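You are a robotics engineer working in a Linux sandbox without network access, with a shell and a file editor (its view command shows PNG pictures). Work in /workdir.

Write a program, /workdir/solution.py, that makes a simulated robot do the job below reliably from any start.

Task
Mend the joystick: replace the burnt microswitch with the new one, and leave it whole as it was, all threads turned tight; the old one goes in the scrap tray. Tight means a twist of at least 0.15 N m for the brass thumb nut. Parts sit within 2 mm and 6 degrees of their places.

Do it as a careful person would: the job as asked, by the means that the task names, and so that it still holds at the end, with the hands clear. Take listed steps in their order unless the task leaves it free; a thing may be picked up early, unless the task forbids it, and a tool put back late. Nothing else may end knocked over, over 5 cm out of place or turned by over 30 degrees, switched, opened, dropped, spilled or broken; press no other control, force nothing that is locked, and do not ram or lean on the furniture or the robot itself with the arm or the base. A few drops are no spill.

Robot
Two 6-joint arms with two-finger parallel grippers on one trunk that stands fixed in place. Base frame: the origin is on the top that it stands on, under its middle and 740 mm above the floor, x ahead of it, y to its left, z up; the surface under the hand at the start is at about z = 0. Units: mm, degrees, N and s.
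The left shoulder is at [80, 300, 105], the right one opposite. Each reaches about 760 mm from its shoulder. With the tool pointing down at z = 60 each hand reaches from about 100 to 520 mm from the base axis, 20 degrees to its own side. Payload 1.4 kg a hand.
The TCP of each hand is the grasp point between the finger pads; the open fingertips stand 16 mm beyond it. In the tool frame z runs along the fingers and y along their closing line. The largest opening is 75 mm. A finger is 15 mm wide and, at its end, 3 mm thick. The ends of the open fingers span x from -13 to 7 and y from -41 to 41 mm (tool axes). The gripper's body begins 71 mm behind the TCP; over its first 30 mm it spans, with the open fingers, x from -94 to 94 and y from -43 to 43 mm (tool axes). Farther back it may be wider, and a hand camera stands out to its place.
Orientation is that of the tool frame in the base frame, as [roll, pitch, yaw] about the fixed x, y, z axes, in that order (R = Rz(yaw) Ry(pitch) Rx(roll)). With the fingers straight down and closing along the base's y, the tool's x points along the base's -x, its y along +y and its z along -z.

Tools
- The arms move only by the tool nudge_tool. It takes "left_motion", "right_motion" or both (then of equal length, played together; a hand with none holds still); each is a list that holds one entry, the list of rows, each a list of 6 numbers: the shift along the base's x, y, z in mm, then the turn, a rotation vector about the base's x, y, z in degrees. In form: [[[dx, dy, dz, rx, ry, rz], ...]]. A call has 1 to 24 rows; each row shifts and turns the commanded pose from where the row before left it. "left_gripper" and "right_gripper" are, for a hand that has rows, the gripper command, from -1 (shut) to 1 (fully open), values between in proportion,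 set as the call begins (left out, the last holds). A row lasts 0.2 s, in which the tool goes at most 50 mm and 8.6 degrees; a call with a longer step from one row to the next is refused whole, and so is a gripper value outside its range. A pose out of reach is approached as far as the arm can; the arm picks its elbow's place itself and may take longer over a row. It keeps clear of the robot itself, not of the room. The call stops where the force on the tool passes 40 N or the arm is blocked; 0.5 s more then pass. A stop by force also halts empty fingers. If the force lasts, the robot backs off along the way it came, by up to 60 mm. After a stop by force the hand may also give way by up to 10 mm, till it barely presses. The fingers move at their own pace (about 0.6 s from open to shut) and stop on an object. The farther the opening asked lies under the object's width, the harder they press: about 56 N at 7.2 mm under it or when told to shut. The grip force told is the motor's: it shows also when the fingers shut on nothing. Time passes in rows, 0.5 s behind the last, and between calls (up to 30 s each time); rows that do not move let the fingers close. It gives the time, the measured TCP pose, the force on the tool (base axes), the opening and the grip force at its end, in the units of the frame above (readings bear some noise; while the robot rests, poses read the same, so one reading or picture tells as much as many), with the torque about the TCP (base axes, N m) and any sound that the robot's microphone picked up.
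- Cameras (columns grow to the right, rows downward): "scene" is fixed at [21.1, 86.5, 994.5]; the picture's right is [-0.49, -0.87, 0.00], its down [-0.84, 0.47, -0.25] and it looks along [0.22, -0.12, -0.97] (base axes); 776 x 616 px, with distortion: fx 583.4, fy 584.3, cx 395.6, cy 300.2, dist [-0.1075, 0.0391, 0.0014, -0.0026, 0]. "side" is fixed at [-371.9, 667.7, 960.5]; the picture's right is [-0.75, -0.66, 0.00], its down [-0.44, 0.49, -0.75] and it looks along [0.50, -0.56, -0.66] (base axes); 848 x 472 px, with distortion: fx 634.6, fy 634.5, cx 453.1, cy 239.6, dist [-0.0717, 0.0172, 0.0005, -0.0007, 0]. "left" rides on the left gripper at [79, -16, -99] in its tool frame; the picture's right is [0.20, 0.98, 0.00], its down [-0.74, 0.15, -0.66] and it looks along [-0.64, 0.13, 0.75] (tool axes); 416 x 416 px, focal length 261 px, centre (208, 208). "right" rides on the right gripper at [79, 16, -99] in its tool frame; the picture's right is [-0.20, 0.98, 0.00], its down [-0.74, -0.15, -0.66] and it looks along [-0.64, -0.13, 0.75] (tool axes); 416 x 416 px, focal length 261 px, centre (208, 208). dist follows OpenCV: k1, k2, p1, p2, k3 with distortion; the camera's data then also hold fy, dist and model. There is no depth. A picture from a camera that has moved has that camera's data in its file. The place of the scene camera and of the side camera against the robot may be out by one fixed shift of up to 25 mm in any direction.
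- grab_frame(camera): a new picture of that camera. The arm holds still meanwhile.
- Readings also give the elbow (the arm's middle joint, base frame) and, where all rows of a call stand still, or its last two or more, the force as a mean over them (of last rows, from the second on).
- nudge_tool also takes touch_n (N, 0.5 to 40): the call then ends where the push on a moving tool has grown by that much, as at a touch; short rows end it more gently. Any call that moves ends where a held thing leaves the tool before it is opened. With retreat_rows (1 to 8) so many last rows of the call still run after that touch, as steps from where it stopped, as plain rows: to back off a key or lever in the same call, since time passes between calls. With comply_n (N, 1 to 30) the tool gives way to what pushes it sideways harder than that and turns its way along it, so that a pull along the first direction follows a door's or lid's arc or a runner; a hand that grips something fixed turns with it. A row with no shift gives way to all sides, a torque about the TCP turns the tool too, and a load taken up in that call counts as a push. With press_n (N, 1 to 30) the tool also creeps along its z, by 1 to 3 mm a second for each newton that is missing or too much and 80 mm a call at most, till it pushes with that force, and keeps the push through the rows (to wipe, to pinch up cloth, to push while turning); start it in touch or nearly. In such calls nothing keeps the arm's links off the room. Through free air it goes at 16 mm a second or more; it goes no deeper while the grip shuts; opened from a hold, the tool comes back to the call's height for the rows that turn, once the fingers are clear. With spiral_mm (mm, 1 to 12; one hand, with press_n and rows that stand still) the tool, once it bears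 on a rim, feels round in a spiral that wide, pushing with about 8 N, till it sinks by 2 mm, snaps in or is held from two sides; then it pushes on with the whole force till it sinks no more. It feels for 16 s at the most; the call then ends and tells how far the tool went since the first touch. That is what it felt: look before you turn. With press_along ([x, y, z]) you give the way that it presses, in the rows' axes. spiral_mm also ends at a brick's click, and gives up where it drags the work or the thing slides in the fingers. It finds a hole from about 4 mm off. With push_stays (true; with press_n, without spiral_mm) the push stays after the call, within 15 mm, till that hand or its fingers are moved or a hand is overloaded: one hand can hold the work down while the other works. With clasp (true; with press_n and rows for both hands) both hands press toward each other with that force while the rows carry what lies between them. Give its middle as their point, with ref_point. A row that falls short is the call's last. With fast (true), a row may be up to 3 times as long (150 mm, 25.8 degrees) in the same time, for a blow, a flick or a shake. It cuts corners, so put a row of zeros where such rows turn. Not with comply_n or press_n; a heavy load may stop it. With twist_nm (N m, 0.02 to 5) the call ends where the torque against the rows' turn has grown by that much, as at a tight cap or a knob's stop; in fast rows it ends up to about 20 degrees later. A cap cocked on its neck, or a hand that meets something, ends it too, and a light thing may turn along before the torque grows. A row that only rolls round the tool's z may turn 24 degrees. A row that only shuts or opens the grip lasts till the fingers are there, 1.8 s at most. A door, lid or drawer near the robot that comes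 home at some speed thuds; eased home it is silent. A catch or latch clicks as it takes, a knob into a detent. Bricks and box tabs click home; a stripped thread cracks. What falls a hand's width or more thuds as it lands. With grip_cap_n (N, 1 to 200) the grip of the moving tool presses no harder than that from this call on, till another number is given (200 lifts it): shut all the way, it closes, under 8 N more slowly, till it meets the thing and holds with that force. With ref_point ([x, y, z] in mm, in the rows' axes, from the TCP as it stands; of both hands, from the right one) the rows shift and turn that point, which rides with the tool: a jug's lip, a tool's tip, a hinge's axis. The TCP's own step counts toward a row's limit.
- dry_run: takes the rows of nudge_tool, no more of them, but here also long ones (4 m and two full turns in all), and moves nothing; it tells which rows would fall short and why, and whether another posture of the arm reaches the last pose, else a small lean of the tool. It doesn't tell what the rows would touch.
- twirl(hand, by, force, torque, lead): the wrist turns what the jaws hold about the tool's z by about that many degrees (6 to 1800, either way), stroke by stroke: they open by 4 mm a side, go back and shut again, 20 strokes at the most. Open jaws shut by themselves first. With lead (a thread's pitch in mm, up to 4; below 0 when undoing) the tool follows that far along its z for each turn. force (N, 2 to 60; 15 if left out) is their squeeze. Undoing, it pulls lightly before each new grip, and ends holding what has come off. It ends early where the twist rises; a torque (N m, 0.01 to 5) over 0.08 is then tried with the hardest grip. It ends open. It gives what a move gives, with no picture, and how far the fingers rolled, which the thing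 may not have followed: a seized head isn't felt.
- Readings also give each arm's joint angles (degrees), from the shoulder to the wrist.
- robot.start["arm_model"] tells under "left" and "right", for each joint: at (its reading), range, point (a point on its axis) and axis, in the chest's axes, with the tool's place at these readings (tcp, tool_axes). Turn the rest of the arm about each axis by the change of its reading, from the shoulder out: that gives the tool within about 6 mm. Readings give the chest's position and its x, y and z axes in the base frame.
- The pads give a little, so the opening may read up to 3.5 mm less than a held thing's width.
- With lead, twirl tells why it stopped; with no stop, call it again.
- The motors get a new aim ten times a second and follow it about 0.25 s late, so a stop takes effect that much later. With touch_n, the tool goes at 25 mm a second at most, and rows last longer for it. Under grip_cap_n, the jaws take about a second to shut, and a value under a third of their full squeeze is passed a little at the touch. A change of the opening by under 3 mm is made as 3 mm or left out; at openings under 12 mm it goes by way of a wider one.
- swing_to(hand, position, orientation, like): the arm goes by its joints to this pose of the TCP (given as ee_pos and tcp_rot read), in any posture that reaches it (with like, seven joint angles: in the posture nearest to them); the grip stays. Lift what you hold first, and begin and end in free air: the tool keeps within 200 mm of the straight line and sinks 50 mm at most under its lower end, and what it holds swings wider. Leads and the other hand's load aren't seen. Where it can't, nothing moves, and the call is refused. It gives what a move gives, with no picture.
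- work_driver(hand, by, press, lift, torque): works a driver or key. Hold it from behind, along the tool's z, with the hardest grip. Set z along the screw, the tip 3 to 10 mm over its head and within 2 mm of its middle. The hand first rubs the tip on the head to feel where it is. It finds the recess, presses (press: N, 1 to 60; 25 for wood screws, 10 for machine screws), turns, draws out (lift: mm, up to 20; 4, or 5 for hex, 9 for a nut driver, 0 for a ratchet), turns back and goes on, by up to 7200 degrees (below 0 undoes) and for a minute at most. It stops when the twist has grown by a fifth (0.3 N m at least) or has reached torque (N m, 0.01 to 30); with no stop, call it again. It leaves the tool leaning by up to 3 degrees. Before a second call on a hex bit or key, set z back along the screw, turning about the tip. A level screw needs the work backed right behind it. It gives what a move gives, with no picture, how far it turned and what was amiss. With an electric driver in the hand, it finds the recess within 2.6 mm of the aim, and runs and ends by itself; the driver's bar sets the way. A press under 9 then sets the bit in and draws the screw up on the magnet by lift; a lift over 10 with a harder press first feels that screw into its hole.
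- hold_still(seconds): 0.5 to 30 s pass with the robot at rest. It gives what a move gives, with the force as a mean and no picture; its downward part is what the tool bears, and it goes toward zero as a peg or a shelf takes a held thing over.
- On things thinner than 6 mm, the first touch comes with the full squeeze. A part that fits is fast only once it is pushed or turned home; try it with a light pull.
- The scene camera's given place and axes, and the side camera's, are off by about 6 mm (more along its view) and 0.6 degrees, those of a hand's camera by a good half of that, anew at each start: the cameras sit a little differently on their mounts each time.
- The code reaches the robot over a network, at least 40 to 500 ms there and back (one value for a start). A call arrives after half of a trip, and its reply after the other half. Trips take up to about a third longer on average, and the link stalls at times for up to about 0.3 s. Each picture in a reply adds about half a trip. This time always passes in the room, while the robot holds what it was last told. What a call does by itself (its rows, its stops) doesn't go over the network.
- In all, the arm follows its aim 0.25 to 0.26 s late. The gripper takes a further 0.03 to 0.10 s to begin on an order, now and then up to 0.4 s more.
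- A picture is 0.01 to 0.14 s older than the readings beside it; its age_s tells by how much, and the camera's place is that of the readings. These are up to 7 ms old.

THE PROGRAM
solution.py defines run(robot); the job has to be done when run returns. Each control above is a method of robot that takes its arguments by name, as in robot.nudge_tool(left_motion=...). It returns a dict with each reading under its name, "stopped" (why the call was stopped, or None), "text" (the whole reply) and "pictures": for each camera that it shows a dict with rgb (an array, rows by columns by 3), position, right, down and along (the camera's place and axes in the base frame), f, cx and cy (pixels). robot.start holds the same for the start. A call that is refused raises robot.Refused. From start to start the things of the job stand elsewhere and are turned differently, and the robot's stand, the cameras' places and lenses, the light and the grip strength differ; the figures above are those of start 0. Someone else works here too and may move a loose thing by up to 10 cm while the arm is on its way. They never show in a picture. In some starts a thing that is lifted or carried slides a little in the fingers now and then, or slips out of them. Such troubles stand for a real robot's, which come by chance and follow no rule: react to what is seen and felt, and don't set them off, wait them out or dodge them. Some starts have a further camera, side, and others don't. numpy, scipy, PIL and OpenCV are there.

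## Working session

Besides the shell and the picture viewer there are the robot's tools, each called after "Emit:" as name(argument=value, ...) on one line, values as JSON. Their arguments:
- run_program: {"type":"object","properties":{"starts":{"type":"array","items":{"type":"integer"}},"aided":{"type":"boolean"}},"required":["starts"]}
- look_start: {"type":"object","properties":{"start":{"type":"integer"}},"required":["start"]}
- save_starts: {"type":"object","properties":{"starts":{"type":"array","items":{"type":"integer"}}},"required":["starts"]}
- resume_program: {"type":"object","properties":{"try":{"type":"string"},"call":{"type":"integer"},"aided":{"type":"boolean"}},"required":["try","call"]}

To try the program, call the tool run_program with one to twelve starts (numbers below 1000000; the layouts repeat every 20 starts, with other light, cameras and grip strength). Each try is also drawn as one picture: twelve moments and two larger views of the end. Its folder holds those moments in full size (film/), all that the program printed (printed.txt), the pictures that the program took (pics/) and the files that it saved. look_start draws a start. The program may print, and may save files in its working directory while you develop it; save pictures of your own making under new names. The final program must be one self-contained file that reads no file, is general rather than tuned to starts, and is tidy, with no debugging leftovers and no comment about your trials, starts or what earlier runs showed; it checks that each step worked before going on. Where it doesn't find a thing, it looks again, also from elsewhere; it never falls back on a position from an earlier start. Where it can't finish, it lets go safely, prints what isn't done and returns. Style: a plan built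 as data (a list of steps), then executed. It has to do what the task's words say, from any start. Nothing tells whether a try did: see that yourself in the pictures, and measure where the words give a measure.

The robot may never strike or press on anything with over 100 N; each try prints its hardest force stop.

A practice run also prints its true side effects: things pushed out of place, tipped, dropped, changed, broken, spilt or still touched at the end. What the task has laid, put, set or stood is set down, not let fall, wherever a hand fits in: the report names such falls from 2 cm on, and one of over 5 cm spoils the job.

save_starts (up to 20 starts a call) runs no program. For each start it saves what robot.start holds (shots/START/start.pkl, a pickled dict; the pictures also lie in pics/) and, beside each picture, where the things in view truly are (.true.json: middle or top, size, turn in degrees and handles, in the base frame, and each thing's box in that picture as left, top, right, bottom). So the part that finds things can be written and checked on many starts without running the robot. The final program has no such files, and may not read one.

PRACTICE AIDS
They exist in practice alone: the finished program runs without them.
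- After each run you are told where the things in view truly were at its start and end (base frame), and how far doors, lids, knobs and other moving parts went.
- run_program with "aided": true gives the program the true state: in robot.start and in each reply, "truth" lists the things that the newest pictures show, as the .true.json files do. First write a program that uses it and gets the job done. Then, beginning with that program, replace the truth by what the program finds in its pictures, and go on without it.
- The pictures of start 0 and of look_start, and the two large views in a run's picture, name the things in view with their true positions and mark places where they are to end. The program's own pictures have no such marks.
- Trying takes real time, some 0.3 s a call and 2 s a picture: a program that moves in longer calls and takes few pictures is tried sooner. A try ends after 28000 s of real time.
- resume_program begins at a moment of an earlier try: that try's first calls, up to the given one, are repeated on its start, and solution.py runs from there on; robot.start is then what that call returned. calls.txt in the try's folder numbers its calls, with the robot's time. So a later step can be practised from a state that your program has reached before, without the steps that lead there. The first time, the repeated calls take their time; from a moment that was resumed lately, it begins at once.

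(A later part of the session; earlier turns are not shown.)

```bash
cd /workdir; tail -32 runs/020_start29/dev.txt | cut -c1-260; ls -la --time-style=full-iso runs/020_start29/pics | tail -3; ls -la --time-style=full-iso runs/020_start29/.link; ps aux | head -30; ls -d runs/*start29 runs/*start9 runs/*start49 2>/dev/null
```

```text
    come_down #76 miss [ 0.38  0.39 -1.11 -0.04 -0.1  -0.  ] F [0.  0.1 0.6] w 39.9 0.0 t 186.8
    fit #77 sight left nut 0.85 11 [ 0.5   0.21  0.24 -0.01  0.11  0.04]
    come_down #78 miss [ 0.83  0.72 -0.23  0.02 -0.07  0.05] F [-0.4 -0.7  0.6] w 39.9 0.1 t 189.5
    jaws #79 20.5 23.1 19.1 [-0.2 -0.5 -0.3]
    pick #80 miss [ 0.07 -0.16 -4.29 -0.2   0.34  0.04] F [ 0.3  0.3 -0.9] w 23.1 19.2 t 193.1
    fit #81 watch_held left nut 0.92 4 [-0.01  0.09 -0.09 -0.02  0.01 -0.01]
    fit #81 watch_held left nut 0.92 4 [-0.02  0.16 -0.1  -0.22  0.02 -0.01]
Trouble: the right arm does not reach
== turn_over left nut #81
== pick left nut #81 right
Trouble: the right arm does not reach
== turn_over left nut #81
== pick left nut #81 right
Trouble: the right arm does not reach
RESULT left nut expected 0 [ 5. -0. 19.] found 0 [ 5. -0. 19.] False [('brass ', [350.0, -8.0, 32.0], -6.0, 1), ('brass ', [248.0, -55.0, 128.0], -90.0, 0)]
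== turn_over left nut #81
Trouble: no hand can take the left nut to its place
== turn_over left nut #81
Trouble: no hand can take the left nut to its place
== turn_over left nut #81
Trouble: no hand can take the left nut to its place
RESULT left nut expected 0 [ 5. -0. 19.] found 0 [ 5. -0. 19.] False [('brass ', [350.0, -8.0, 32.0], -6.0, 1), ('brass ', [248.0, -55.0, 128.0], -90.0, 0)]
== turn_over left nut #81
Trouble: no hand can take the left nut to its place
== turn_over left nut #81
Trouble: no hand can take the left nut to its place
== turn_over left nut #81
Trouble: no hand can take the left nut to its place
RESULT left nut expected 0 [ 5. -0. 19.] found 0 [ 5. -0. 19.] False [('brass ', [350.0, -8.0, 32.0], -6.0, 1), ('brass ', [248.0, -55.0, 128.0], -90.0, 0)]
== turn_over left nut #81
== pick left nut #81 right
== set_down left nut #81 (array([348.8,  -6.4,  10. ]), 180)
-rw-r--r-- 1 agent agent 277581 1970-01-01 00:00:00.000000000 +0000 098_right.png
-rw-r--r-- 1 agent agent    195 1970-01-01 00:00:00.000000000 +0000 103_right.json
-rw-r--r-- 1 agent agent 275934 1970-01-01 00:00:00.000000000 +0000 103_right.png
total 672
drwxr-xr-x 2 agent agent 4096 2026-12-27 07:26:43.865527669 +0000 .
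drwxr-xr-x 4 agent agent 4096 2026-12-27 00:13:34.190326628 +0000 ..
-rw-r--r-- 1 agent agent 5354 1970-01-01 00:00:00.000000000 +0000 answer0
-rw-r--r-- 1 agent agent 2451 1970-01-01 00:00:00.000000000 +0000 answer1
-rw-r--r-- 1 agent agent 3437 1970-01-01 00:00:00.000000000 +0000 answer10
-rw-r--r-- 1 agent agent 3578 1970-01-01 00:00:00.000000000 +0000 answer11
-rw-r--r-- 1 agent agent 2029 1970-01-01 00:00:00.000000000 +0000 answer12
-rw-r--r-- 1 agent agent 3445 1970-01-01 00:00:00.000000000 +0000 answer13
-rw-r--r-- 1 agent agent 3722 1970-01-01 00:00:00.000000000 +0000 answer14
-rw-r--r-- 1 agent agent 2173 1970-01-01 00:00:00.000000000 +0000 answer15
-rw-r--r-- 1 agent agent 3439 1970-01-01 00:00:00.000000000 +0000 answer16
-rw-r--r-- 1 agent agent 3716 1970-01-01 00:00:00.000000000 +0000 answer17
-rw-r--r-- 1 agent agent 2313 1970-01-01 00:00:00.000000000 +0000 answer18
-rw-r--r-- 1 agent agent 3866 1970-01-01 00:00:00.000000000 +0000 answer19
-rw-r--r-- 1 agent agent 3850 1970-01-01 00:00:00.000000000 +0000 answer2
-rw-r--r-- 1 agent agent 2175 1970-01-01 00:00:00.000000000 +0000 answer20
-rw-r--r-- 1 agent agent 3439 1970-01-01 00:00:00.000000000 +0000 answer21
-rw-r--r-- 1 agent agent 3724 1970-01-01 00:00:00.000000000 +0000 answer22
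-rw-r--r-- 1 agent agent 2308 1970-01-01 00:00:00.000000000 +0000 answer23
-rw-r--r-- 1 agent agent 3855 1970-01-01 00:00:00.000000000 +0000 answer24
-rw-r--r-- 1 agent agent 3861 1970-01-01 00:00:00.000000000 +0000 answer25
-rw-r--r-- 1 agent agent 2311 1970-01-01 00:00:00.000000000 +0000 answer26
-rw-r--r-- 1 agent agent 3858 1970-01-01 00:00:00.000000000 +0000 answer27
-rw-r--r-- 1 agent agent 3862 1970-01-01 00:00:00.000000000 +0000 answer28
-rw-r--r-- 1 agent agent 2311 1970-01-01 00:00:00.000000000 +0000 answer29
-rw-r--r-- 1 agent agent 2315 1970-01-01 00:00:00.000000000 +0000 answer3
-rw-r--r-- 1 agent agent 3856 1970-01-01 00:00:00.000000000 +0000 answer30
-rw-r--r-- 1 agent agent 2311 1970-01-01 00:00:00.000000000 +0000 answer31
-rw-r--r-- 1 agent agent 3860 1970-01-01 00:00:00.000000000 +0000 answer32
-rw-r--r-- 1 agent agent 3856 1970-01-01 00:00:00.000000000 +0000 answer33
-rw-r--r-- 1 agent agent 2311 1970-01-01 00:00:00.000000000 +0000 answer34
-rw-r--r-- 1 agent agent 3859 1970-01-01 00:00:00.000000000 +0000 answer35
-rw-r--r-- 1 agent agent 3863 1970-01-01 00:00:00.000000000 +0000 answer36
-rw-r--r-- 1 agent agent 3868 1970-01-01 00:00:00.000000000 +0000 answer37
-rw-r--r-- 1 agent agent 3858 1970-01-01 00:00:00.000000000 +0000 answer38
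-rw-r--r-- 1 agent agent 3858 1970-01-01 00:00:00.000000000 +0000 answer39
-rw-r--r-- 1 agent agent 3576 1970-01-01 00:00:00.000000000 +0000 answer4
-rw-r--r-- 1 agent agent 3860 1970-01-01 00:00:00.000000000 +0000 answer40
-rw-r--r-- 1 agent agent 2311 1970-01-01 00:00:00.000000000 +0000 answer41
-rw-r--r-- 1 agent agent 3863 1970-01-01 00:00:00.000000000 +0000 answer42
-rw-r--r-- 1 agent agent 3857 1970-01-01 00:00:00.000000000 +0000 answer43
-rw-r--r-- 1 agent agent 3870 1970-01-01 00:00:00.000000000 +0000 answer44
-rw-r--r-- 1 agent agent 3860 1970-01-01 00:00:00.000000000 +0000 answer45
-rw-r--r-- 1 agent agent 3866 1970-01-01 00:00:00.000000000 +0000 answer46
-rw-r--r-- 1 agent agent 3858 1970-01-01 00:00:00.000000000 +0000 answer47
-rw-r--r-- 1 agent agent 2311 1970-01-01 00:00:00.000000000 +0000 answer48
-rw-r--r-- 1 agent agent 3863 1970-01-01 00:00:00.000000000 +0000 answer49
-rw-r--r-- 1 agent agent 2027 1970-01-01 00:00:00.000000000 +0000 answer5
-rw-r--r-- 1 agent agent 3867 1970-01-01 00:00:00.000000000 +0000 answer50
-rw-r--r-- 1 agent agent 3851 1970-01-01 00:00:00.000000000 +0000 answer51
-rw-r--r-- 1 agent agent 3859 1970-01-01 00:00:00.000000000 +0000 answer52
-rw-r--r-- 1 agent agent 3864 1970-01-01 00:00:00.000000000 +0000 answer53
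-rw-r--r-- 1 agent agent 3860 1970-01-01 00:00:00.000000000 +0000 answer54
-rw-r--r-- 1 agent agent 3856 1970-01-01 00:00:00.000000000 +0000 answer55
-rw-r--r-- 1 agent agent 3856 1970-01-01 00:00:00.000000000 +0000 answer56
-rw-r--r-- 1 agent agent 3860 1970-01-01 00:00:00.000000000 +0000 answer57
-rw-r--r-- 1 agent agent 3856 1970-01-01 00:00:00.000000000 +0000 answer58
-rw-r--r-- 1 agent agent 3860 1970-01-01 00:00:00.000000000 +0000 answer59
-rw-r--r-- 1 agent agent 2029 1970-01-01 00:00:00.000000000 +0000 answer6
-rw-r--r-- 1 agent agent 3860 1970-01-01 00:00:00.000000000 +0000 answer60
-rw-r--r-- 1 agent agent 3436 1970-01-01 00:00:00.000000000 +0000 answer61
-rw-r--r-- 1 agent agent 3732 1970-01-01 00:00:00.000000000 +0000 answer62
-rw-r--r-- 1 agent agent 2173 1970-01-01 00:00:00.000000000 +0000 answer63
-rw-r--r-- 1 agent agent 3866 1970-01-01 00:00:00.000000000 +0000 answer64
-rw-r--r-- 1 agent agent 3864 1970-01-01 00:00:00.000000000 +0000 answer65
-rw-r--r-- 1 agent agent 3858 1970-01-01 00:00:00.000000000 +0000 answer66
-rw-r--r-- 1 agent agent 4024 1970-01-01 00:00:00.000000000 +0000 answer67
-rw-r--r-- 1 agent agent 3868 1970-01-01 00:00:00.000000000 +0000 answer68
-rw-r--r-- 1 agent agent 2307 1970-01-01 00:00:00.000000000 +0000 answer69
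-rw-r--r-- 1 agent agent 3586 1970-01-01 00:00:00.000000000 +0000 answer7
-rw-r--r-- 1 agent agent 3577 1970-01-01 00:00:00.000000000 +0000 answer70
-rw-r--r-- 1 agent agent 3846 1970-01-01 00:00:00.000000000 +0000 answer71
-rw-r--r-- 1 agent agent 2309 1970-01-01 00:00:00.000000000 +0000 answer72
-rw-r--r-- 1 agent agent 3856 1970-01-01 00:00:00.000000000 +0000 answer73
-rw-r--r-- 1 agent agent 3850 1970-01-01 00:00:00.000000000 +0000 answer74
-rw-r--r-- 1 agent agent 2309 1970-01-01 00:00:00.000000000 +0000 answer75
-rw-r--r-- 1 agent agent 3852 1970-01-01 00:00:00.000000000 +0000 answer76
-rw-r--r-- 1 agent agent 2309 1970-01-01 00:00:00.000000000 +0000 answer77
-rw-r--r-- 1 agent agent 3862 1970-01-01 00:00:00.000000000 +0000 answer78
-rw-r--r-- 1 agent agent 4018 1970-01-01 00:00:00.000000000 +0000 answer79
-rw-r--r-- 1 agent agent 3588 1970-01-01 00:00:00.000000000 +0000 answer8
-rw-r--r-- 1 agent agent 3852 1970-01-01 00:00:00.000000000 +0000 answer80
-rw-r--r-- 1 agent agent 2309 1970-01-01 00:00:00.000000000 +0000 answer81
-rw-r--r-- 1 agent agent 2027 1970-01-01 00:00:00.000000000 +0000 answer9
-rw-r--r-- 1 agent agent   65 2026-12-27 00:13:34.249971281 +0000 call1
-rw-r--r-- 1 agent agent 1172 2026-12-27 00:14:10.475627291 +0000 call10
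-rw-r--r-- 1 agent agent 1194 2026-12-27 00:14:13.152943613 +0000 call11
-rw-r--r-- 1 agent agent   66 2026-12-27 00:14:15.562337070 +0000 call12
-rw-r--r-- 1 agent agent 1179 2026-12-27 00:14:17.975070975 +0000 call13
-rw-r--r-- 1 agent agent 1586 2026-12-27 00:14:21.767050917 +0000 call14
-rw-r--r-- 1 agent agent   65 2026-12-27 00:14:25.533125841 +0000 call15
-rw-r--r-- 1 agent agent 1555 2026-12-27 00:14:28.028124846 +0000 call16
-rw-r--r-- 1 agent agent 1799 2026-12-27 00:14:32.074126350 +0000 call17
-rw-r--r-- 1 agent agent   66 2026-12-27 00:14:36.906866946 +0000 call18
-rw-r--r-- 1 agent agent 1369 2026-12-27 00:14:39.358559240 +0000 call19
-rw-r--r-- 1 agent agent 2071 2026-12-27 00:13:35.233491794 +0000 call2
-rw-r--r-- 1 agent agent   66 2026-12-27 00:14:42.421424201 +0000 call20
-rw-r--r-- 1 agent agent 1431 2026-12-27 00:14:43.765127212 +0000 call21
-rw-r--r-- 1 agent agent 1603 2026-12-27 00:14:46.852159900 +0000 call22
-rw-r--r-- 1 agent agent   65 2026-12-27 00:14:50.504687292 +0000 call23
-rw-r--r-- 1 agent agent 3103 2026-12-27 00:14:56.732945451 +0000 call24
-rw-r--r-- 1 agent agent  350 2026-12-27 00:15:07.360544338 +0000 call25
-rw-r--r-- 1 agent agent   65 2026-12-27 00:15:09.586789931 +0000 call26
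-rw-r--r-- 1 agent agent 1084 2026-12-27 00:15:10.799423588 +0000 call27
-rw-r--r-- 1 agent agent 1074 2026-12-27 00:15:13.675706995 +0000 call28
-rw-r--r-- 1 agent agent   65 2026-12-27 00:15:16.232932494 +0000 call29
-rw-r--r-- 1 agent agent   66 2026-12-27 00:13:39.738794447 +0000 call3
-rw-r--r-- 1 agent agent 1082 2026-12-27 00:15:17.839696744 +0000 call30
-rw-r--r-- 1 agent agent   65 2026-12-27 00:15:21.029948016 +0000 call31
-rw-r--r-- 1 agent agent 1808 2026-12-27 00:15:22.068708539 +0000 call32
-rw-r--r-- 1 agent agent 1795 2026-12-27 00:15:34.555106949 +0000 call33
-rw-r--r-- 1 agent agent   65 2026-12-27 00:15:42.735987121 +0000 call34
-rw-r--r-- 1 agent agent 1814 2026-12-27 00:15:43.719500354 +0000 call35
-rw-r--r-- 1 agent agent 1802 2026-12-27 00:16:01.232643161 +0000 call36
-rw-r--r-- 1 agent agent 1808 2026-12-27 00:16:09.134278322 +0000 call37
-rw-r--r-- 1 agent agent 1797 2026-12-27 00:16:26.463644627 +0000 call38
-rw-r--r-- 1 agent agent 1807 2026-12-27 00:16:34.196949562 +0000 call39
-rw-r--r-- 1 agent agent 2045 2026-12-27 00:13:40.649896958 +0000 call4
-rw-r--r-- 1 agent agent 1786 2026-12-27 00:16:49.325004229 +0000 call40
-rw-r--r-- 1 agent agent   65 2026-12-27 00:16:55.764074435 +0000 call41
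-rw-r--r-- 1 agent agent 1809 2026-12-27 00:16:56.851167192 +0000 call42
-rw-r--r-- 1 agent agent 1800 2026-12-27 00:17:09.088951033 +0000 call43
-rw-r--r-- 1 agent agent 1802 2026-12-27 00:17:14.468951260 +0000 call44
-rw-r--r-- 1 agent agent 1786 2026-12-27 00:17:27.222385795 +0000 call45
-rw-r--r-- 1 agent agent 1803 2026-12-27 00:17:32.361108381 +0000 call46
-rw-r--r-- 1 agent agent 1788 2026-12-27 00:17:42.034086830 +0000 call47
-rw-r--r-- 1 agent agent   65 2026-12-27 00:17:49.436704174 +0000 call48
-rw-r--r-- 1 agent agent 1797 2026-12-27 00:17:50.447479207 +0000 call49
-rw-r--r-- 1 agent agent   65 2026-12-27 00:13:44.210062625 +0000 call5
-rw-r--r-- 1 agent agent  564 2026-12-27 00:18:01.583530632 +0000 call50
-rw-r--r-- 1 agent agent  193 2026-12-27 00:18:08.430109969 +0000 call51
-rw-r--r-- 1 agent agent 1798 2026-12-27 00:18:11.656558137 +0000 call52
-rw-r--r-- 1 agent agent 1811 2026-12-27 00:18:17.594201794 +0000 call53
-rw-r--r-- 1 agent agent  582 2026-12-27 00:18:29.846407138 +0000 call54
-rw-r--r-- 1 agent agent  194 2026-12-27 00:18:36.337504210 +0000 call55
-rw-r--r-- 1 agent agent 1794 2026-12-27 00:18:39.269719878 +0000 call56
-rw-r--r-- 1 agent agent 1814 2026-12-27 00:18:45.660955107 +0000 call57
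-rw-r--r-- 1 agent agent  578 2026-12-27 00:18:58.174199999 +0000 call58
-rw-r--r-- 1 agent agent  462 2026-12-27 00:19:05.394025373 +0000 call59
-rw-r--r-- 1 agent agent   66 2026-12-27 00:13:46.030599457 +0000 call6
-rw-r--r-- 1 agent agent  461 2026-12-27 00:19:07.840136673 +0000 call60
-rw-r--r-- 1 agent agent 3069 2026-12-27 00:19:11.227924436 +0000 call61
-rw-r--r-- 1 agent agent  949 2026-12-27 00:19:24.218207417 +0000 call62
-rw-r--r-- 1 agent agent   65 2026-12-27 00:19:29.473831266 +0000 call63
-rw-r--r-- 1 agent agent  836 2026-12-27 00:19:30.826619684 +0000 call64
-rw-r--r-- 1 agent agent  457 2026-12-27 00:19:35.638428956 +0000 call65
-rw-r--r-- 1 agent agent  193 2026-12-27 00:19:40.601899296 +0000 call66
-rw-r--r-- 1 agent agent  135 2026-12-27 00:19:43.883896273 +0000 call67
-rw-r--r-- 1 agent agent 1099 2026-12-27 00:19:45.845088516 +0000 call68
-rw-r--r-- 1 agent agent   65 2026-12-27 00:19:48.927393121 +0000 call69
-rw-r--r-- 1 agent agent 1176 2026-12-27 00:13:57.080860821 +0000 call7
-rw-r--r-- 1 agent agent 2160 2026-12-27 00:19:53.001189044 +0000 call70
-rw-r--r-- 1 agent agent 1922 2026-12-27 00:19:59.926233278 +0000 call71
-rw-r--r-- 1 agent agent   66 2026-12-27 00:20:03.183156477 +0000 call72
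-rw-r--r-- 1 agent agent 1085 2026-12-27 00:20:04.657306242 +0000 call73
-rw-r--r-- 1 agent agent 1099 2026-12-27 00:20:07.419823927 +0000 call74
-rw-r--r-- 1 agent agent   66 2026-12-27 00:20:09.403077216 +0000 call75
-rw-r--r-- 1 agent agent 1085 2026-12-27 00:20:10.214209856 +0000 call76
-rw-r--r-- 1 agent agent   66 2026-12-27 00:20:12.974098290 +0000 call77
-rw-r--r-- 1 agent agent 1091 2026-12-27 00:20:13.899732052 +0000 call78
-rw-r--r-- 1 agent agent  138 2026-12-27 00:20:16.535244817 +0000 call79
-rw-r--r-- 1 agent agent  335 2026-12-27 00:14:06.744141902 +0000 call8
-rw-r--r-- 1 agent agent 1289 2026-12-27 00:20:18.744959033 +0000 call80
-rw-r--r-- 1 agent agent   66 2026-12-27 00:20:22.189283041 +0000 call81
-rw-r--r-- 1 agent agent  315 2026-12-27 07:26:43.865527669 +0000 call82
-rw-r--r-- 1 agent agent   65 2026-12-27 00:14:09.132749041 +0000 call9
-rw-r--r-- 1 agent agent    5 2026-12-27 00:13:33.803261191 +0000 pid
-rw-r--r-- 1 agent agent    0 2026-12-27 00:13:34.190326628 +0000 up
USER       PID %CPU %MEM    VSZ   RSS TTY      STAT START   TIME COMMAND
root         1  0.2  0.3  66024 13868 ?        S<Ll Dec26   2:06 /process_api --firecracker-init --addr 0.0.0.0:2024 --max-ws-buffer-size 32768 --block-local-connections --log-vsock-port 5002 --control-vsock-port 5001 --listen-vsock-port 2024 --tcp-readiness-only --auth-required
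root         2  0.0  0.0      0     0 ?        S    Dec26   0:00 [kthreadd]
root         3  0.0  0.0      0     0 ?        S    Dec26   0:00 [pool_workqueue_release]
root         4  0.0  0.0      0     0 ?        I<   Dec26   0:00 [kworker/R-rcu_gp]
root         5  0.0  0.0      0     0 ?        I<   Dec26   0:00 [kworker/R-sync_wq]
root         6  0.0  0.0      0     0 ?        I<   Dec26   0:00 [kworker/R-kvfree_rcu_reclaim]
root         7  0.0  0.0      0     0 ?        I<   Dec26   0:00 [kworker/R-slub_flushwq]
root         8  0.0  0.0      0     0 ?        I<   Dec26   0:00 [kworker/R-netns]
root        10  0.0  0.0      0     0 ?        I<   Dec26   0:00 [kworker/0:0H-kblockd]
root        13  0.0  0.0      0     0 ?        I<   Dec26   0:00 [kworker/R-mm_percpu_wq]
root        14  0.0  0.0      0     0 ?        S    Dec26   0:00 [ksoftirqd/0]
root        15  0.0  0.0      0     0 ?        I    Dec26   0:02 [rcu_preempt]
root        16  0.0  0.0      0     0 ?        S    Dec26   0:00 [rcu_exp_par_gp_kthread_worker/0]
root        17  0.0  0.0      0     0 ?        S    Dec26   0:00 [rcu_exp_gp_kthread_worker]
root        18  0.0  0.0      0     0 ?        S    Dec26   0:00 [migration/0]
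root        19  0.0  0.0      0     0 ?        I<   Dec26   0:00 [kworker/R-vmap_drain]
root        20  0.0  0.0      0     0 ?        I<   Dec26   0:00 [kworker/R-vmap_drain_helpers]
root        21  0.0  0.0      0     0 ?        S    Dec26   0:00 [cpuhp/0]
root        22  0.0  0.0      0     0 ?        S    Dec26   0:00 [cpuhp/1]
root        23  0.0  0.0      0     0 ?        S    Dec26   0:00 [migration/1]
root        24  0.0  0.0      0     0 ?        S    Dec26   0:00 [ksoftirqd/1]
root        26  0.0  0.0      0     0 ?        I<   Dec26   0:00 [kworker/1:0H-kblockd]
root        27  0.0  0.0      0     0 ?        S    Dec26   0:00 [kdevtmpfs]
root        28  0.0  0.0      0     0 ?        I<   Dec26   0:00 [kworker/R-inet_frag_wq]
root        29  0.0  0.0      0     0 ?        I    Dec26   0:00 [rcu_tasks_kthread]
root        30  0.0  0.0      0     0 ?        I    Dec26   0:00 [rcu_tasks_rude_kthread]
root        31  0.0  0.0      0     0 ?        I<   Dec26   0:00 [kworker/R-cgroup_pidlist_destroy]
root        32  0.0  0.0      0     0 ?        S    Dec26   0:00 [kauditd]
root        33  0.0  0.0      0     0 ?        S<   Dec26   0:00 [pr/ttyS0]
runs/012_start9
runs/016_start29
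runs/020_start29
```

```bash
cd /workdir; cat dev/d_parts.py dev/e_arm.py dev/f_hand.py
```

```text
# ---------------------------------------------------------------- the hand and the joystick's parts

FINGER = ((-60, -70, 5.9, 3.8, 28), (-48, -62.2, 5.9, 3.1, 22.3), (-25, -41.2, 5.9, 1.74, 12.6),
          (-12.1, -28.9, 5.75, 0.69, 7.4), (14.35, -5.9, 5.7, 0.0, 2.75))   # z, x from, x to, y from, y to
TIP = 14.35


def finger_shape(side):
    rings = []
    for z, x0, x1, inner, outer in FINGER:
        y0, y1 = sorted((side * inner, side * outer))
        rings.append(np.array([(x1, y1, z), (x0, y1, z), (x0, y0, z), (x1, y0, z)]))
    return Shape(4).loft(rings, "black").done()


FINGERS = {side: finger_shape(side) for side in (1, -1)}
PALM = Shape().prism(rectangle(100, 150, at=(-28, 0)), -100, -60, "black").done()
WHOLE_HAND = (Shape().prism(rectangle(195, 150, at=(3, 0)), -260, -60, "any")
              .prism(rectangle(80, 130, at=(-32, 0)), -60, TIP, "any").done())


def fingers_at(width):
    return [(shape, flat(0, side * width / 2)) for side, shape in FINGERS.items()]


def block(*spans):
    """Points on the faces of a box."""
    grid = np.stack(np.meshgrid(*(np.linspace(a, b, int((b - a) / 22) + 2) for a, b in spans)), axis=-1).reshape(-1, 3)
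    return grid[np.any((grid == grid.min(axis=0)) | (grid == grid.max(axis=0)), axis=1)]


HAND_BODY = np.vstack([block((-82, 36), (-48, 48), (-130, -70)), block((50, 100), (-38, 38), (-130, -78)),
                       block((-95, 5), (-42, 42), (-260, -150))])


def hand_hull(width):
    return np.vstack([HAND_BODY, *(apply(T, np.vstack([s.mid[::2], *s.corners])) for s, T in fingers_at(width))])


# The robot stops where one of these balls on a hand (x, y, z, radius) would meet a rod of its body (ends, radius).
# They are given for the left hand.
HAND_BALLS = np.array([(1, 60, -57, 22), (6, -62, -55, 18), (-47, 30, -62, 54), (-85, -59, -68, 31), (90, -19, -109, 27),
                       (-75, 2, -127, 50), (-7, 36, -5, 30), (-6, -34, -8, 33), (-44, -20, -72, 64), (45, -9, -101, 20),
                       (109, -28, -62, 0), (-153, 33, -226, 20)], float)
BODY_RODS = np.array([(36, 0, 0, -158, 0, 500, 8), (0, 0, 0, 0, 0, 32, 39), (60, 300, 0, 60, 300, 101, 51),
                      (74, 217, 50, 74, 383, 50, 13), (74, 217, 20, 74, 383, 20, 13)], float)


def nominal_mount(hand):
    side = 1 if hand == "left" else -1
    axes = np.array([[side * 0.203, 0.979, 0], [-0.738, side * 0.153, -0.657], [-0.644, side * 0.133, 0.754]])
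    T = pose((79.15, -16.4 * side, -99.3))
    T[:3, :3] = Rotation.from_matrix(axes.T).as_matrix()
    return T


# Heights in the joystick, from its underside.
HOUSING_TOP, LINK_SEAT, GATE_SEAT, GUARD_SEAT, NUT_SEAT, STUD_TOP = 77.6, 87.6, 94.6, 103.6, 111.6, 118.5
STUD_Y, PEG_HEIGHT, PITCH = 45.0, 9.0, 1.0
SWITCH_SEATS = [flat(0, 0, HOUSING_TOP, yaw) @ flat(0, 25) for yaw in (0, 90, 180, 270)]
BOARD_TOP, TRAY_FLOOR = 10.0, 4.0


@dataclass(eq=False)
class Kind:
    """A kind of thing. Its frame lies in the middle of its underside, and it is gripped across its x."""
    shape: Shape
    size: tuple = ()
    colour: str = "any"
    label: tuple = ()            # size of a white patch in the middle of its top
    symmetry: float = 180        # the turn after which it looks the same; 0 if it is round
    decks: tuple = ()            # heights at which something may come to lie on it
    rests: tuple = (0,)          # the angles by which it is tipped when it lies on one face or another
    axis: tuple = (1, 0, 0)      # that it is tipped about
    leans: tuple = ()            # of the tool that grips it, the best first
    room: float = 14             # how much wider than it the jaws open
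    tip_gap: float = 2.8         # of the fingertips over what it stands on
    give: float = 0.3            # by which the tool's axes may be off, in degrees
    across: tuple = ()           # the most and the least that it measures, if it can be gripped across its y too

    @property
    def large(self):
        return min(self.size[:2]) > 40

    def extent(self, rest):
        return np.abs(pose(turn=np.multiply(self.axis, rest))[:3, :3]) @ self.size

    def lying(self, rest, tipped=0):
        """Its pose over the origin at one of its rests; from there it may be tipped up about an edge."""
        T = flat(0, 0, self.extent(rest)[2] / 2) @ pose(turn=np.multiply(self.axis, rest)) @ flat(0, 0, -self.size[2] / 2)
        edge = pose(np.sign(tipped) * np.cross(self.axis, UP) * self.extent(rest) / 2)
        return edge @ pose(turn=np.multiply(self.axis, tipped)) @ inv(edge) @ T


def joystick_kind():
    s = Shape().prism(rectangle(100, 150), 0, 8, "grey")
    for k in (1, -1):
        s.prism(rectangle(60, 5, at=(0, k * 62.5)), 8, 65, "grey", top=False)
        for j in (1, -1):
            s.prism(circle(4, (j * 20, k * 62), 8), 66.6, 68, "grey", foot=False)
        s.prism(circle(5.6, (0, k * STUD_Y), 12), HOUSING_TOP, LINK_SEAT, "white", foot=False)
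        s.prism(circle(2.9, (0, k * STUD_Y), 8), LINK_SEAT, STUD_TOP - 0.5, "any", foot=False)
    s.prism(rectangle(65, 135), 65, 66.6, "grey", top=False, sides=False)
    s.prism(rectangle(70.4, 106.4, 2, n=2), 66.6, HOUSING_TOP - 1, "white")
    s.prism(circle(11.5), HOUSING_TOP, 86.3, "black").prism(circle(6, n=12), 86.3, 103, "black", foot=False)
    return Kind(s.done((0, 0, 90)), (70, 106, HOUSING_TOP), "white", decks=(8, HOUSING_TOP, STUD_TOP))


def plate_kind(colour, height, windows):
    s = Shape().prism(rectangle(56, 106, 4.5), 5, height, colour)
    for k in (1, -1):
        foot, hole = rectangle(40, 14, at=(0, k * STUD_Y)), circle(3.7, (0, k * STUD_Y), 12)
        s.prism(foot, 0, 5, colour, top=False).mark(foot, 5, colour, -UP).mark(hole, height).mark(hole, 0, facing=-UP)
    for window in windows:
        s.mark(window, height).mark(window, 5, facing=-UP)
    return Kind(s.done((0, 0, height - 1)), (56, 106, height), colour, decks=(height,), rests=(0, 180),
                leans=(10, 18, 26), tip_gap=min(height - 2, 5.5))


def switch_kind(colour, label):
    s = Shape(3).prism(rectangle(28, 16, 1.5, n=1), 0, 10, colour)
    s.prism(rectangle(13.5, 8.4), 10, 10.02, label, foot=False, sides=False)
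    for k in (1, -1):
        hole = circle(2, (k * 10.6, k * 4.5), 6)
        s.mark(hole, 10).mark(hole, 0, facing=-UP)
    for x in (-6, 5):
        s.prism(rectangle(0.8, 5, at=(x, 10.5)), 3, 7, "brass")
    s.prism(rectangle(21, 0.7, at=(-0.5, -10.8)), 3, 7, "any").prism(rectangle(4, 2, at=(5, -9)), 3.5, 6.5, "red")
    return Kind(s.done((0, 0, 8)), (28, 16, 10), colour, (13, 8) if label == "white" else (), symmetry=360, decks=(10,),
                rests=(0, 180, 90, -90), axis=(0, 1, 0), leans=(14, 22, 6, 30, -8, 38, -20), room=10, across=(24, 16))


def nut_kind():
    s = Shape().prism(circle(12), 3, 12.5, "brass", foot=False).mark(circle(12), 3, "brass", -UP)
    s.prism(circle(9.5), 0, 3, "brass", top=False, foot=False, sides=False).mark(circle(9.5), 0, "brass", -UP)
    s.mark(circle(3, n=8), 0, facing=-UP)
    return Kind(s.done((0, 0, 10)), (24, 24, 12.5), "brass", symmetry=0, rests=(0, 180, 90, -90),
                leans=(0,), room=16, tip_gap=4.2, give=7)


def tray_kind():
    s = Shape().prism(rectangle(90, 70, 7), 0, TRAY_FLOOR, "orange", top=False, sides=False)
    for k in (1, -1):
        s.prism(rectangle(80, 3, at=(0, k * 33.5)), 0, 22, "orange", foot=False, sides=False)
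        s.prism(rectangle(3, 60, at=(k * 43.5, 0)), 0, 22, "orange", foot=False, sides=False)
    return Kind(s.done((0, 0, 15)), (90, 70, 22), "orange", decks=(TRAY_FLOOR,))


def stand_kind():
    s = Shape().prism(circle(45, n=8), 0, 45, "any")
    for y in (300, -300):
        s.prism(circle(45, (60, y), 8), 0, 130, "any").prism(rectangle(70, 200, at=(60, y)), 0, 14, "any")
    return Kind(s.done())


def beyond_kind():
    """The room round the board, in its frame, that belongs to the leaflet and other things."""
    s = Shape(200).prism(rectangle(200, 500, at=(275, 0)), 0, 270, "any")
    for y in (490, -490):
        s.prism(rectangle(500, 300, at=(100, y)), 0, 65, "any")
    return Kind(s.done())


JOYSTICK, TRAY, NUT, STAND, BEYOND = joystick_kind(), tray_kind(), nut_kind(), stand_kind(), beyond_kind()
GUARD = plate_kind("red", 8, [rectangle(30, 4, at=(0, k * 10)) for k in range(-2, 3)])
GATE = plate_kind("yellow", 9, [rectangle(24, 24)])
LINK = plate_kind("green", 7, [circle(13)])
SWITCH, BURNT_SWITCH = switch_kind("black", "white"), switch_kind("brown", "black")
BOARD = Kind(Shape(20).prism(rectangle(260, 600), 0, BOARD_TOP - 0.2, "any", top=False, sides=False)
             .prism(rectangle(260, 600), BOARD_TOP - 0.2, BOARD_TOP, "blue", foot=False, sides=False).done(),
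             (260, 600, BOARD_TOP), "blue", decks=(BOARD_TOP,))

# ---------------------------------------------------------------- arm kinematics

JOINTS = [0, 1, 3, 4, 5, 6]


class Chain:
    def __init__(self, start, hand):
        model = start["arm_model"][hand]
        self.at = np.array(model["at"])[JOINTS]
        self.range = np.array(model["range"])[JOINTS]
        self.points = np.array(model["point"])[JOINTS] + start["chest position"]
        self.axes = unit(np.array(model["axis"])[JOINTS])
        self.tool = pose(np.array(model["tcp"]) + start["chest position"])
        self.tool[:3, :3] = Rotation.from_matrix(np.array(model["tool_axes"]).T).as_matrix()

    def frames(self, q):
        """The tool's pose, and a point on each joint's axis with that axis."""
        R, p = np.eye(3), np.zeros(3)
        points, axes = np.empty((6, 3)), np.empty((6, 3))
        for k in range(6):
            points[k], axes[k] = R @ self.points[k] + p, R @ self.axes[k]
            R = R @ cv2.Rodrigues(self.axes[k] * np.radians(q[k] - self.at[k]))[0]
            p = points[k] - R @ self.points[k]
        T = np.eye(4)
        T[:3, :3], T[:3, 3] = R, p
        return T @ self.tool, points, axes

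    def forward(self, q):
        return self.frames(q)[0]

    def jacobian(self, q):
        T, points, axes = self.frames(q)
        return T, np.vstack([np.radians(np.cross(axes, T[:3, 3] - points).T), axes.T])

    def inverse(self, T, q):
        """Joint angles for a pose, from q on; None if it is out of reach."""
        q = np.array(q, float)
        for _ in range(30):
            now, J = self.jacobian(q)
            miss = gap(T, now)
            if np.abs(miss).max() < 2e-3:
                return q
            step = np.linalg.solve(J.T @ J + 1e-4 * np.eye(6), J.T @ miss)
            q += step * min(1.0, 25 / np.abs(step).max())
        return None


# ---------------------------------------------------------------- one arm with its gripper and camera

FRICTION_LAG = np.array([0.2, 0.45, 0.42, 0.23, 0.2, 0.32])   # degrees that a joint trails its command
GEAR_PLAY = np.array([0.14, 0.03, 0.03, 0.03, 0.03, 0.03])   # degrees that a link trails its motor

# What the readings miss: joint offsets, the arm's stand, the tool's seat, gear play and a remainder of the place.
ERROR_MEAN = np.r_[0, 0.4, 0, 0.6, 0, 0, 2.5, 0, 0, 0, -0.35, 0, 0, 0, -1.5, 0, 0, 0, -GEAR_PLAY, np.zeros(6)]
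ERROR_SPREAD = np.r_[0.5, 0.8, 0.8, 2.4, 1.8, 2.6, 3.5, 3.5, 1.5, 0.4, 0.4, 0.5, 1, 1, 1, 0.4, 0.4, 0.4,
                     0.05, 0.03, 0.03, 0.03, 0.03, 0.03, 0.7, 0.7, 0.7, 0.25, 0.25, 0.25]
REMAINDER = slice(24, 30)
ALLOWANCE = np.array([4, 4, 4, 1, 1, 1])


class Trouble(Exception):
    """A step did not go as it should."""


class Belief:
    """How far the arms' errors and the things' poses may be off, as one covariance."""

    def __init__(self):
        self.doubt, self.members = np.zeros((0, 0)), []

    def enrol(self, member, doubt):
        self.members.append(member)
        self.doubt = block_diag(self.doubt, doubt)
        return np.arange(len(self.doubt) - len(doubt), len(self.doubt))

    def loosen(self, span, spread, kept=1.0):
        self.doubt[span] *= kept
        self.doubt[:, span] *= kept
        self.doubt[span, span] += np.square(spread)


def carry(frame, point):
    """Takes a shift and turn in a frame's own axes to the shift and turn of a point in the outer axes."""
    R = frame[:3, :3]
    return np.block([[R, np.radians(np.cross(R.T, point - frame[:3, 3]).T)], [np.zeros((3, 3)), R]])


def tool_at(p, yaw, lean=0.0):
    """The tool with its fingers down and its camera looking toward yaw; lean swings the fingers that way."""
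    return pose(p, (0, 0, yaw)) @ pose(turn=(0, 180 - lean, 0))


def heading(T):
    """The way that the tool's camera looks, seen from above."""
    return np.degrees(np.arctan2(T[1, 1], T[0, 1])) - 90


def eased(count):
    """Shares of a way for that many rows, with a soft start and end."""
    shares = np.linspace(0, 1, count + 1)[1:]
    return 0.5 * shares + 0.25 * (1 - np.cos(np.pi * shares))


def between(A, B, share):
    return moved(A, gap(B, A) * share)


class Hand:
    """Moves by true poses of the tool: it learns from pictures how far the readings are off."""

    def __init__(self, robot, name, belief):
        self.robot, self.name, self.belief = robot, name, belief
        self.side = 1 if name == "left" else -1
        self.chain = Chain(robot.start, name)
        self.q = np.array(robot.start[name + "_joint angles"])[JOINTS]
        spread = np.diag(ERROR_SPREAD)   # the tool's place is read far better than its joints' offsets alone would leave it
        spread[6:8, :6] = -self.chain.jacobian(self.q)[1][:2] * ERROR_SPREAD[:6]
        self.error, self.span = ERROR_MEAN.copy(), belief.enrol(self, spread @ spread.T)
        self.lag = np.c_[np.zeros(6), FRICTION_LAG]
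        self.lag_doubt = np.array([np.diag([0.3, 0.15]) ** 2] * 6)
        self.play, self.allowance = np.zeros(6), np.zeros(6)
        self.read(robot.start)
        self.lose_command()
        self.mount, self.mount_weight = nominal_mount(name), 0.0
        self.held = None

    # --- readings

    def read(self, reply):
        T = pose(reply[self.name + "_ee_pos"])
        T[:3, :3] = Rotation.from_euler("xyz", reply[self.name + "_tcp_rot"], degrees=True).as_matrix()
        q = self.chain.inverse(T, np.array(reply[self.name + "_joint angles"])[JOINTS])
        self.play = np.clip(self.play + (q - self.q) / GEAR_PLAY, -1, 1)
        kept = np.exp(-norm(q - self.q) / 40)
        self.error[REMAINDER] *= kept
        self.belief.loosen(self.span[REMAINDER], ERROR_SPREAD[REMAINDER] * np.sqrt(1 - kept ** 2), kept)
        self.q, self.reply = q, reply
        self.width = reply[self.name + "_grip_width"]
        self.force = np.array(reply[self.name + "_contact_force"])
        self.squeeze = reply[self.name + "_gripper_force"]
        self.twist = reply[self.name + "_ft_torque"][2]

    def adjust(self, step):
        self.error += step

    def lose_command(self, way=0):
        """After a row that falls short, the command is only known to be near the arm, or ahead the way it went."""
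        self.command = self.chain.forward(self.q + way * self.lag[:, 1])
        self.lag[:, 0] = 0
        self.lag_doubt[:, 0, 1] = self.lag_doubt[:, 1, 0] = 0
        self.lag_doubt[:, 0, 0] = 1.0

    def true_pose(self, q=None, play=None):
        q, play = self.q if q is None else q, self.play if play is None else play
        joints, stand, seat, plays, remainder = self.error.reshape(5, 6)
        foot = pose(self.chain.points[0])
        T = self.chain.forward(q + joints + plays * play) @ pose(seat[:3], seat[3:])
        return moved(moved(foot, stand) @ inv(foot) @ T, remainder)

    def error_rates(self):
        T, J = self.chain.jacobian(self.q)
        return np.hstack([J, carry(pose(self.chain.points[0]), T[:3, 3]), carry(T, T[:3, 3]), J * self.play, np.eye(6)])

    def bearing(self, point):
        x, y = point[:2] - self.chain.points[0, :2]
        return np.degrees(np.arctan2(y, x))

    def distance(self, point):
        return norm(point[:2] - self.chain.points[0, :2])

    def body_room(self, q):
        """How far the hand surely stays from where the robot would stop it, at these joint readings."""
        mirror = np.array([1, self.side, 1])
        balls = apply(self.chain.forward(q), HAND_BALLS[:, :3] * mirror) * mirror
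        offsets, along = balls[:, None] - BODY_RODS[:, :3], BODY_RODS[:, 3:6] - BODY_RODS[:, :3]
        shares = np.clip(np.sum(offsets * along, axis=2) / np.sum(along ** 2, axis=1), 0, 1)
        return np.min(norm(offsets - shares[..., None] * along, axis=2) - HAND_BALLS[:, 3:] - BODY_RODS[:, 6]) - 10

    def joints_for(self, T, q=None, play=None, give=0.2, margin=1.2):
        """Readings of the joints that put the tool truly at a pose, its axes within give degrees; else None."""
        if q is None:
            bearing, senses = self.bearing(T[:3, 3]), np.sign(self.chain.axes[:, 2])
            q = [senses[0] * bearing, 20, 85, 60, 90, senses[5] * wrap(heading(T) - bearing)]
        low, high = (self.chain.range + [margin, -margin]).T
        q, weights = np.clip(q, low, high), np.array([1, 1, 1, 0.1, 0.1, 0.1])
        for _ in range(25):
            miss = gap(T, self.true_pose(q, play))
            J = self.chain.jacobian(q)[1] * weights[:, None]
            for _ in range(3):
                step = np.linalg.solve(J.T @ J + 1e-5 * np.eye(6), J.T @ (miss * weights))
                blocked = ((q <= low) & (step < 0)) | ((q >= high) & (step > 0))
                if not blocked.any():
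                    break
                J[:, blocked] = 0
            if np.abs(step).max() < 0.003:
                break
            q = np.clip(q + step * min(1.0, 25 / np.abs(step).max()), low, high)
        return q if norm(miss[:3]) < 0.3 and norm(miss[3:]) < give else None

    def joints_along(self, poses, give):
        """Joint readings for one pose after another, with the gears' play taken up."""
        path, q, play = [], self.q, self.play
        for T in poses:
            aim = self.joints_for(T, q, play, give)
            if aim is None:
                raise Trouble(f"the {self.name} arm does not reach")
            slid = np.clip(play + (aim - q) / GEAR_PLAY, -1, 1)
            q, play = aim - self.error[18:24] * (slid - play), slid
            path.append(q)
        return path

    # --- moving

    def send(self, commands, opening=None, **options):
        """Play commanded poses as rows. Tells whether all were played."""
        rows = [gap(B, A).tolist() for A, B in zip([self.command, *commands], commands)]
        if opening is not None:
            options[self.name + "_gripper"] = float(np.clip(opening / 37.5 - 1, -1, 1))
        self.read(self.robot.nudge_tool(**{self.name + "_motion": [rows]}, **options))
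        self.command = commands[-1]
        cut_short = self.reply["stopped"] or any("out of reach" in key for key in self.reply)
        if cut_short:
            self.lose_command()
        if self.held and self.squeeze < 2.5:
            part = self.held
            part.lose()
            raise Trouble(f"the {part.name} slipped out of the fingers")
        return not cut_short

    def follow(self, path, free=True, steady=False, wait=0, **options):
        """Go through joint readings, a row each, with each joint's command led by its friction.

        A free move touches nothing, so it shows that friction. A steady one keeps the leads as they are.
        """
        lead, last, way = self.chain.inverse(self.command, self.q) - self.q, self.q.copy(), np.zeros(6)
        longest = 3 if options.get("fast") else 1
        commands = [self.command] * wait
        for q in path:
            going = np.abs(q - last) > 0.04
            way[going], last[going] = np.sign(q - last)[going], q[going]
            lead = lead if steady else np.where(way != 0, self.lag[:, 0] + way * self.lag[:, 1], lead)
            command = self.chain.forward(np.clip(last + lead, *(self.chain.range + [0.3, -0.3]).T))
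            before = commands[-1] if commands else self.command
            step = gap(command, before)
            parts = int(max(norm(step[:3]) / 49, norm(step[3:]) / 8.5) / longest) + 1
            commands += [between(before, command, (k + 1) / parts) for k in range(parts)]
        start = self.q
        for k in range(0, len(commands), 24):
            if not self.send(commands[k:k + 24], **options):
                return False
        if free:
            self.learn_lag(last + lead - self.q, way, norm(self.q - start))
        return True

    def learn_lag(self, seen, way, travel):
        if np.abs((seen - self.lag[:, 0] - way * self.lag[:, 1]) * way).max() > 1.0:
            if norm(self.force) < 4:
                self.lose_command(way)
            return
        self.lag_doubt += np.diag([0.02 ** 2 + (0.004 * travel) ** 2, 0.025 ** 2 + (0.001 * travel) ** 2])
        for k in np.flatnonzero(way):
            h = np.array([1, way[k]])
            gain = self.lag_doubt[k] @ h / (h @ self.lag_doubt[k] @ h + 0.08 ** 2)
            self.lag[k] += gain * (seen[k] - h @ self.lag[k])
            self.lag_doubt[k] -= np.outer(gain, h @ self.lag_doubt[k])
        self.lag[:, 1] = np.clip(self.lag[:, 1], 0.3 * FRICTION_LAG, 2.5 * FRICTION_LAG)

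    def line(self, T, pace=20.0, give=4.0, **options):
        """Go straight to a true pose, at about pace mm a row."""
        here = self.true_pose()
        step = gap(T, here)
        count = int(np.ceil(1.3 * max(norm(step[:3]) / pace, norm(step[3:]) / 6) + 0.7))
        return self.follow(self.joints_along([between(here, T, share) for share in eased(count)], give), **options)

    def sweep(self, way, **options):
        """Go through joint readings without a halt."""
        way, self.allowance = np.array([self.q, *way]), np.zeros(6)
        lengths = [0.0]
        for a, b in zip(way, way[1:]):
            step = gap(self.chain.forward(a), self.chain.forward(b))
            lengths.append(lengths[-1] + max(norm(step[:3]) / 36, norm(step[3:]) / 6.4, np.abs(a - b).max() / 8, 1e-3))
        reached = eased(int(lengths[-1] * 1.05) + 2) * lengths[-1]
        return self.follow(np.array([np.interp(reached, lengths, column) for column in way.T]).T, **options)

    def come_down(self, T):
        """Go to a true pose from a little above, with every joint under way, so that each time it ends alike.

        It allows for how it missed the last times at this place.
        """
        end = self.joints_along([raised(T, 7), moved(T, self.allowance)], 15)[1]
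        J, back = self.chain.jacobian(end)[1], np.array([0.7, -1.2, -1.2, 0, 0, 1.5])
        back[3:5] = np.clip(-np.linalg.solve(J[:2, 3:5], J[:2, :3] @ back[:3]), -3, 3)
        self.follow([*np.linspace(self.q, end + back, 4)[1:], *(end + back * (1 - s) for s in eased(5))], free=False)
        gain = 0.4 if self.allowance.any() else 0.75
        self.allowance = np.clip(self.allowance + gain * gap(T, self.true_pose()), -ALLOWANCE, ALLOWANCE)

    def jaws(self, opening, **options):
        self.send([self.command], opening, **options)
        return self.width

    # --- seeing

    def look(self):
        """A picture taken with the arm at rest."""
        for _ in range(3):
            picture = Picture(self.robot.grab_frame(camera=self.name)["pictures"][self.name])
            expected = self.chain.forward(self.q) @ nominal_mount(self.name)
            if norm(gap(picture.read_pose, expected)[:3]) < 2.5:
                break
            self.send([self.command])
        return picture

    def camera(self):
        return self.true_pose() @ self.mount

    def own_parts(self):
        """The fingers and the palm in the camera's frame."""
        return [(shape, inv(self.mount) @ T) for shape, T in [*fingers_at(max(self.width, 0)), (PALM, np.eye(4))]]

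    def find_mount(self, picture):
        """Where the camera sits on the hand, from the fingers' outline."""
        found = fit(picture, fingers_at(self.width), inv(nominal_mount(self.name)), np.diag([3, 3, 3, 0.25, 0.25, 0.25]) ** 2)
        if found.share > 0.3:
            self.mount_weight += found.amount
            self.mount = between(self.mount, inv(found.T), found.amount / self.mount_weight)
```

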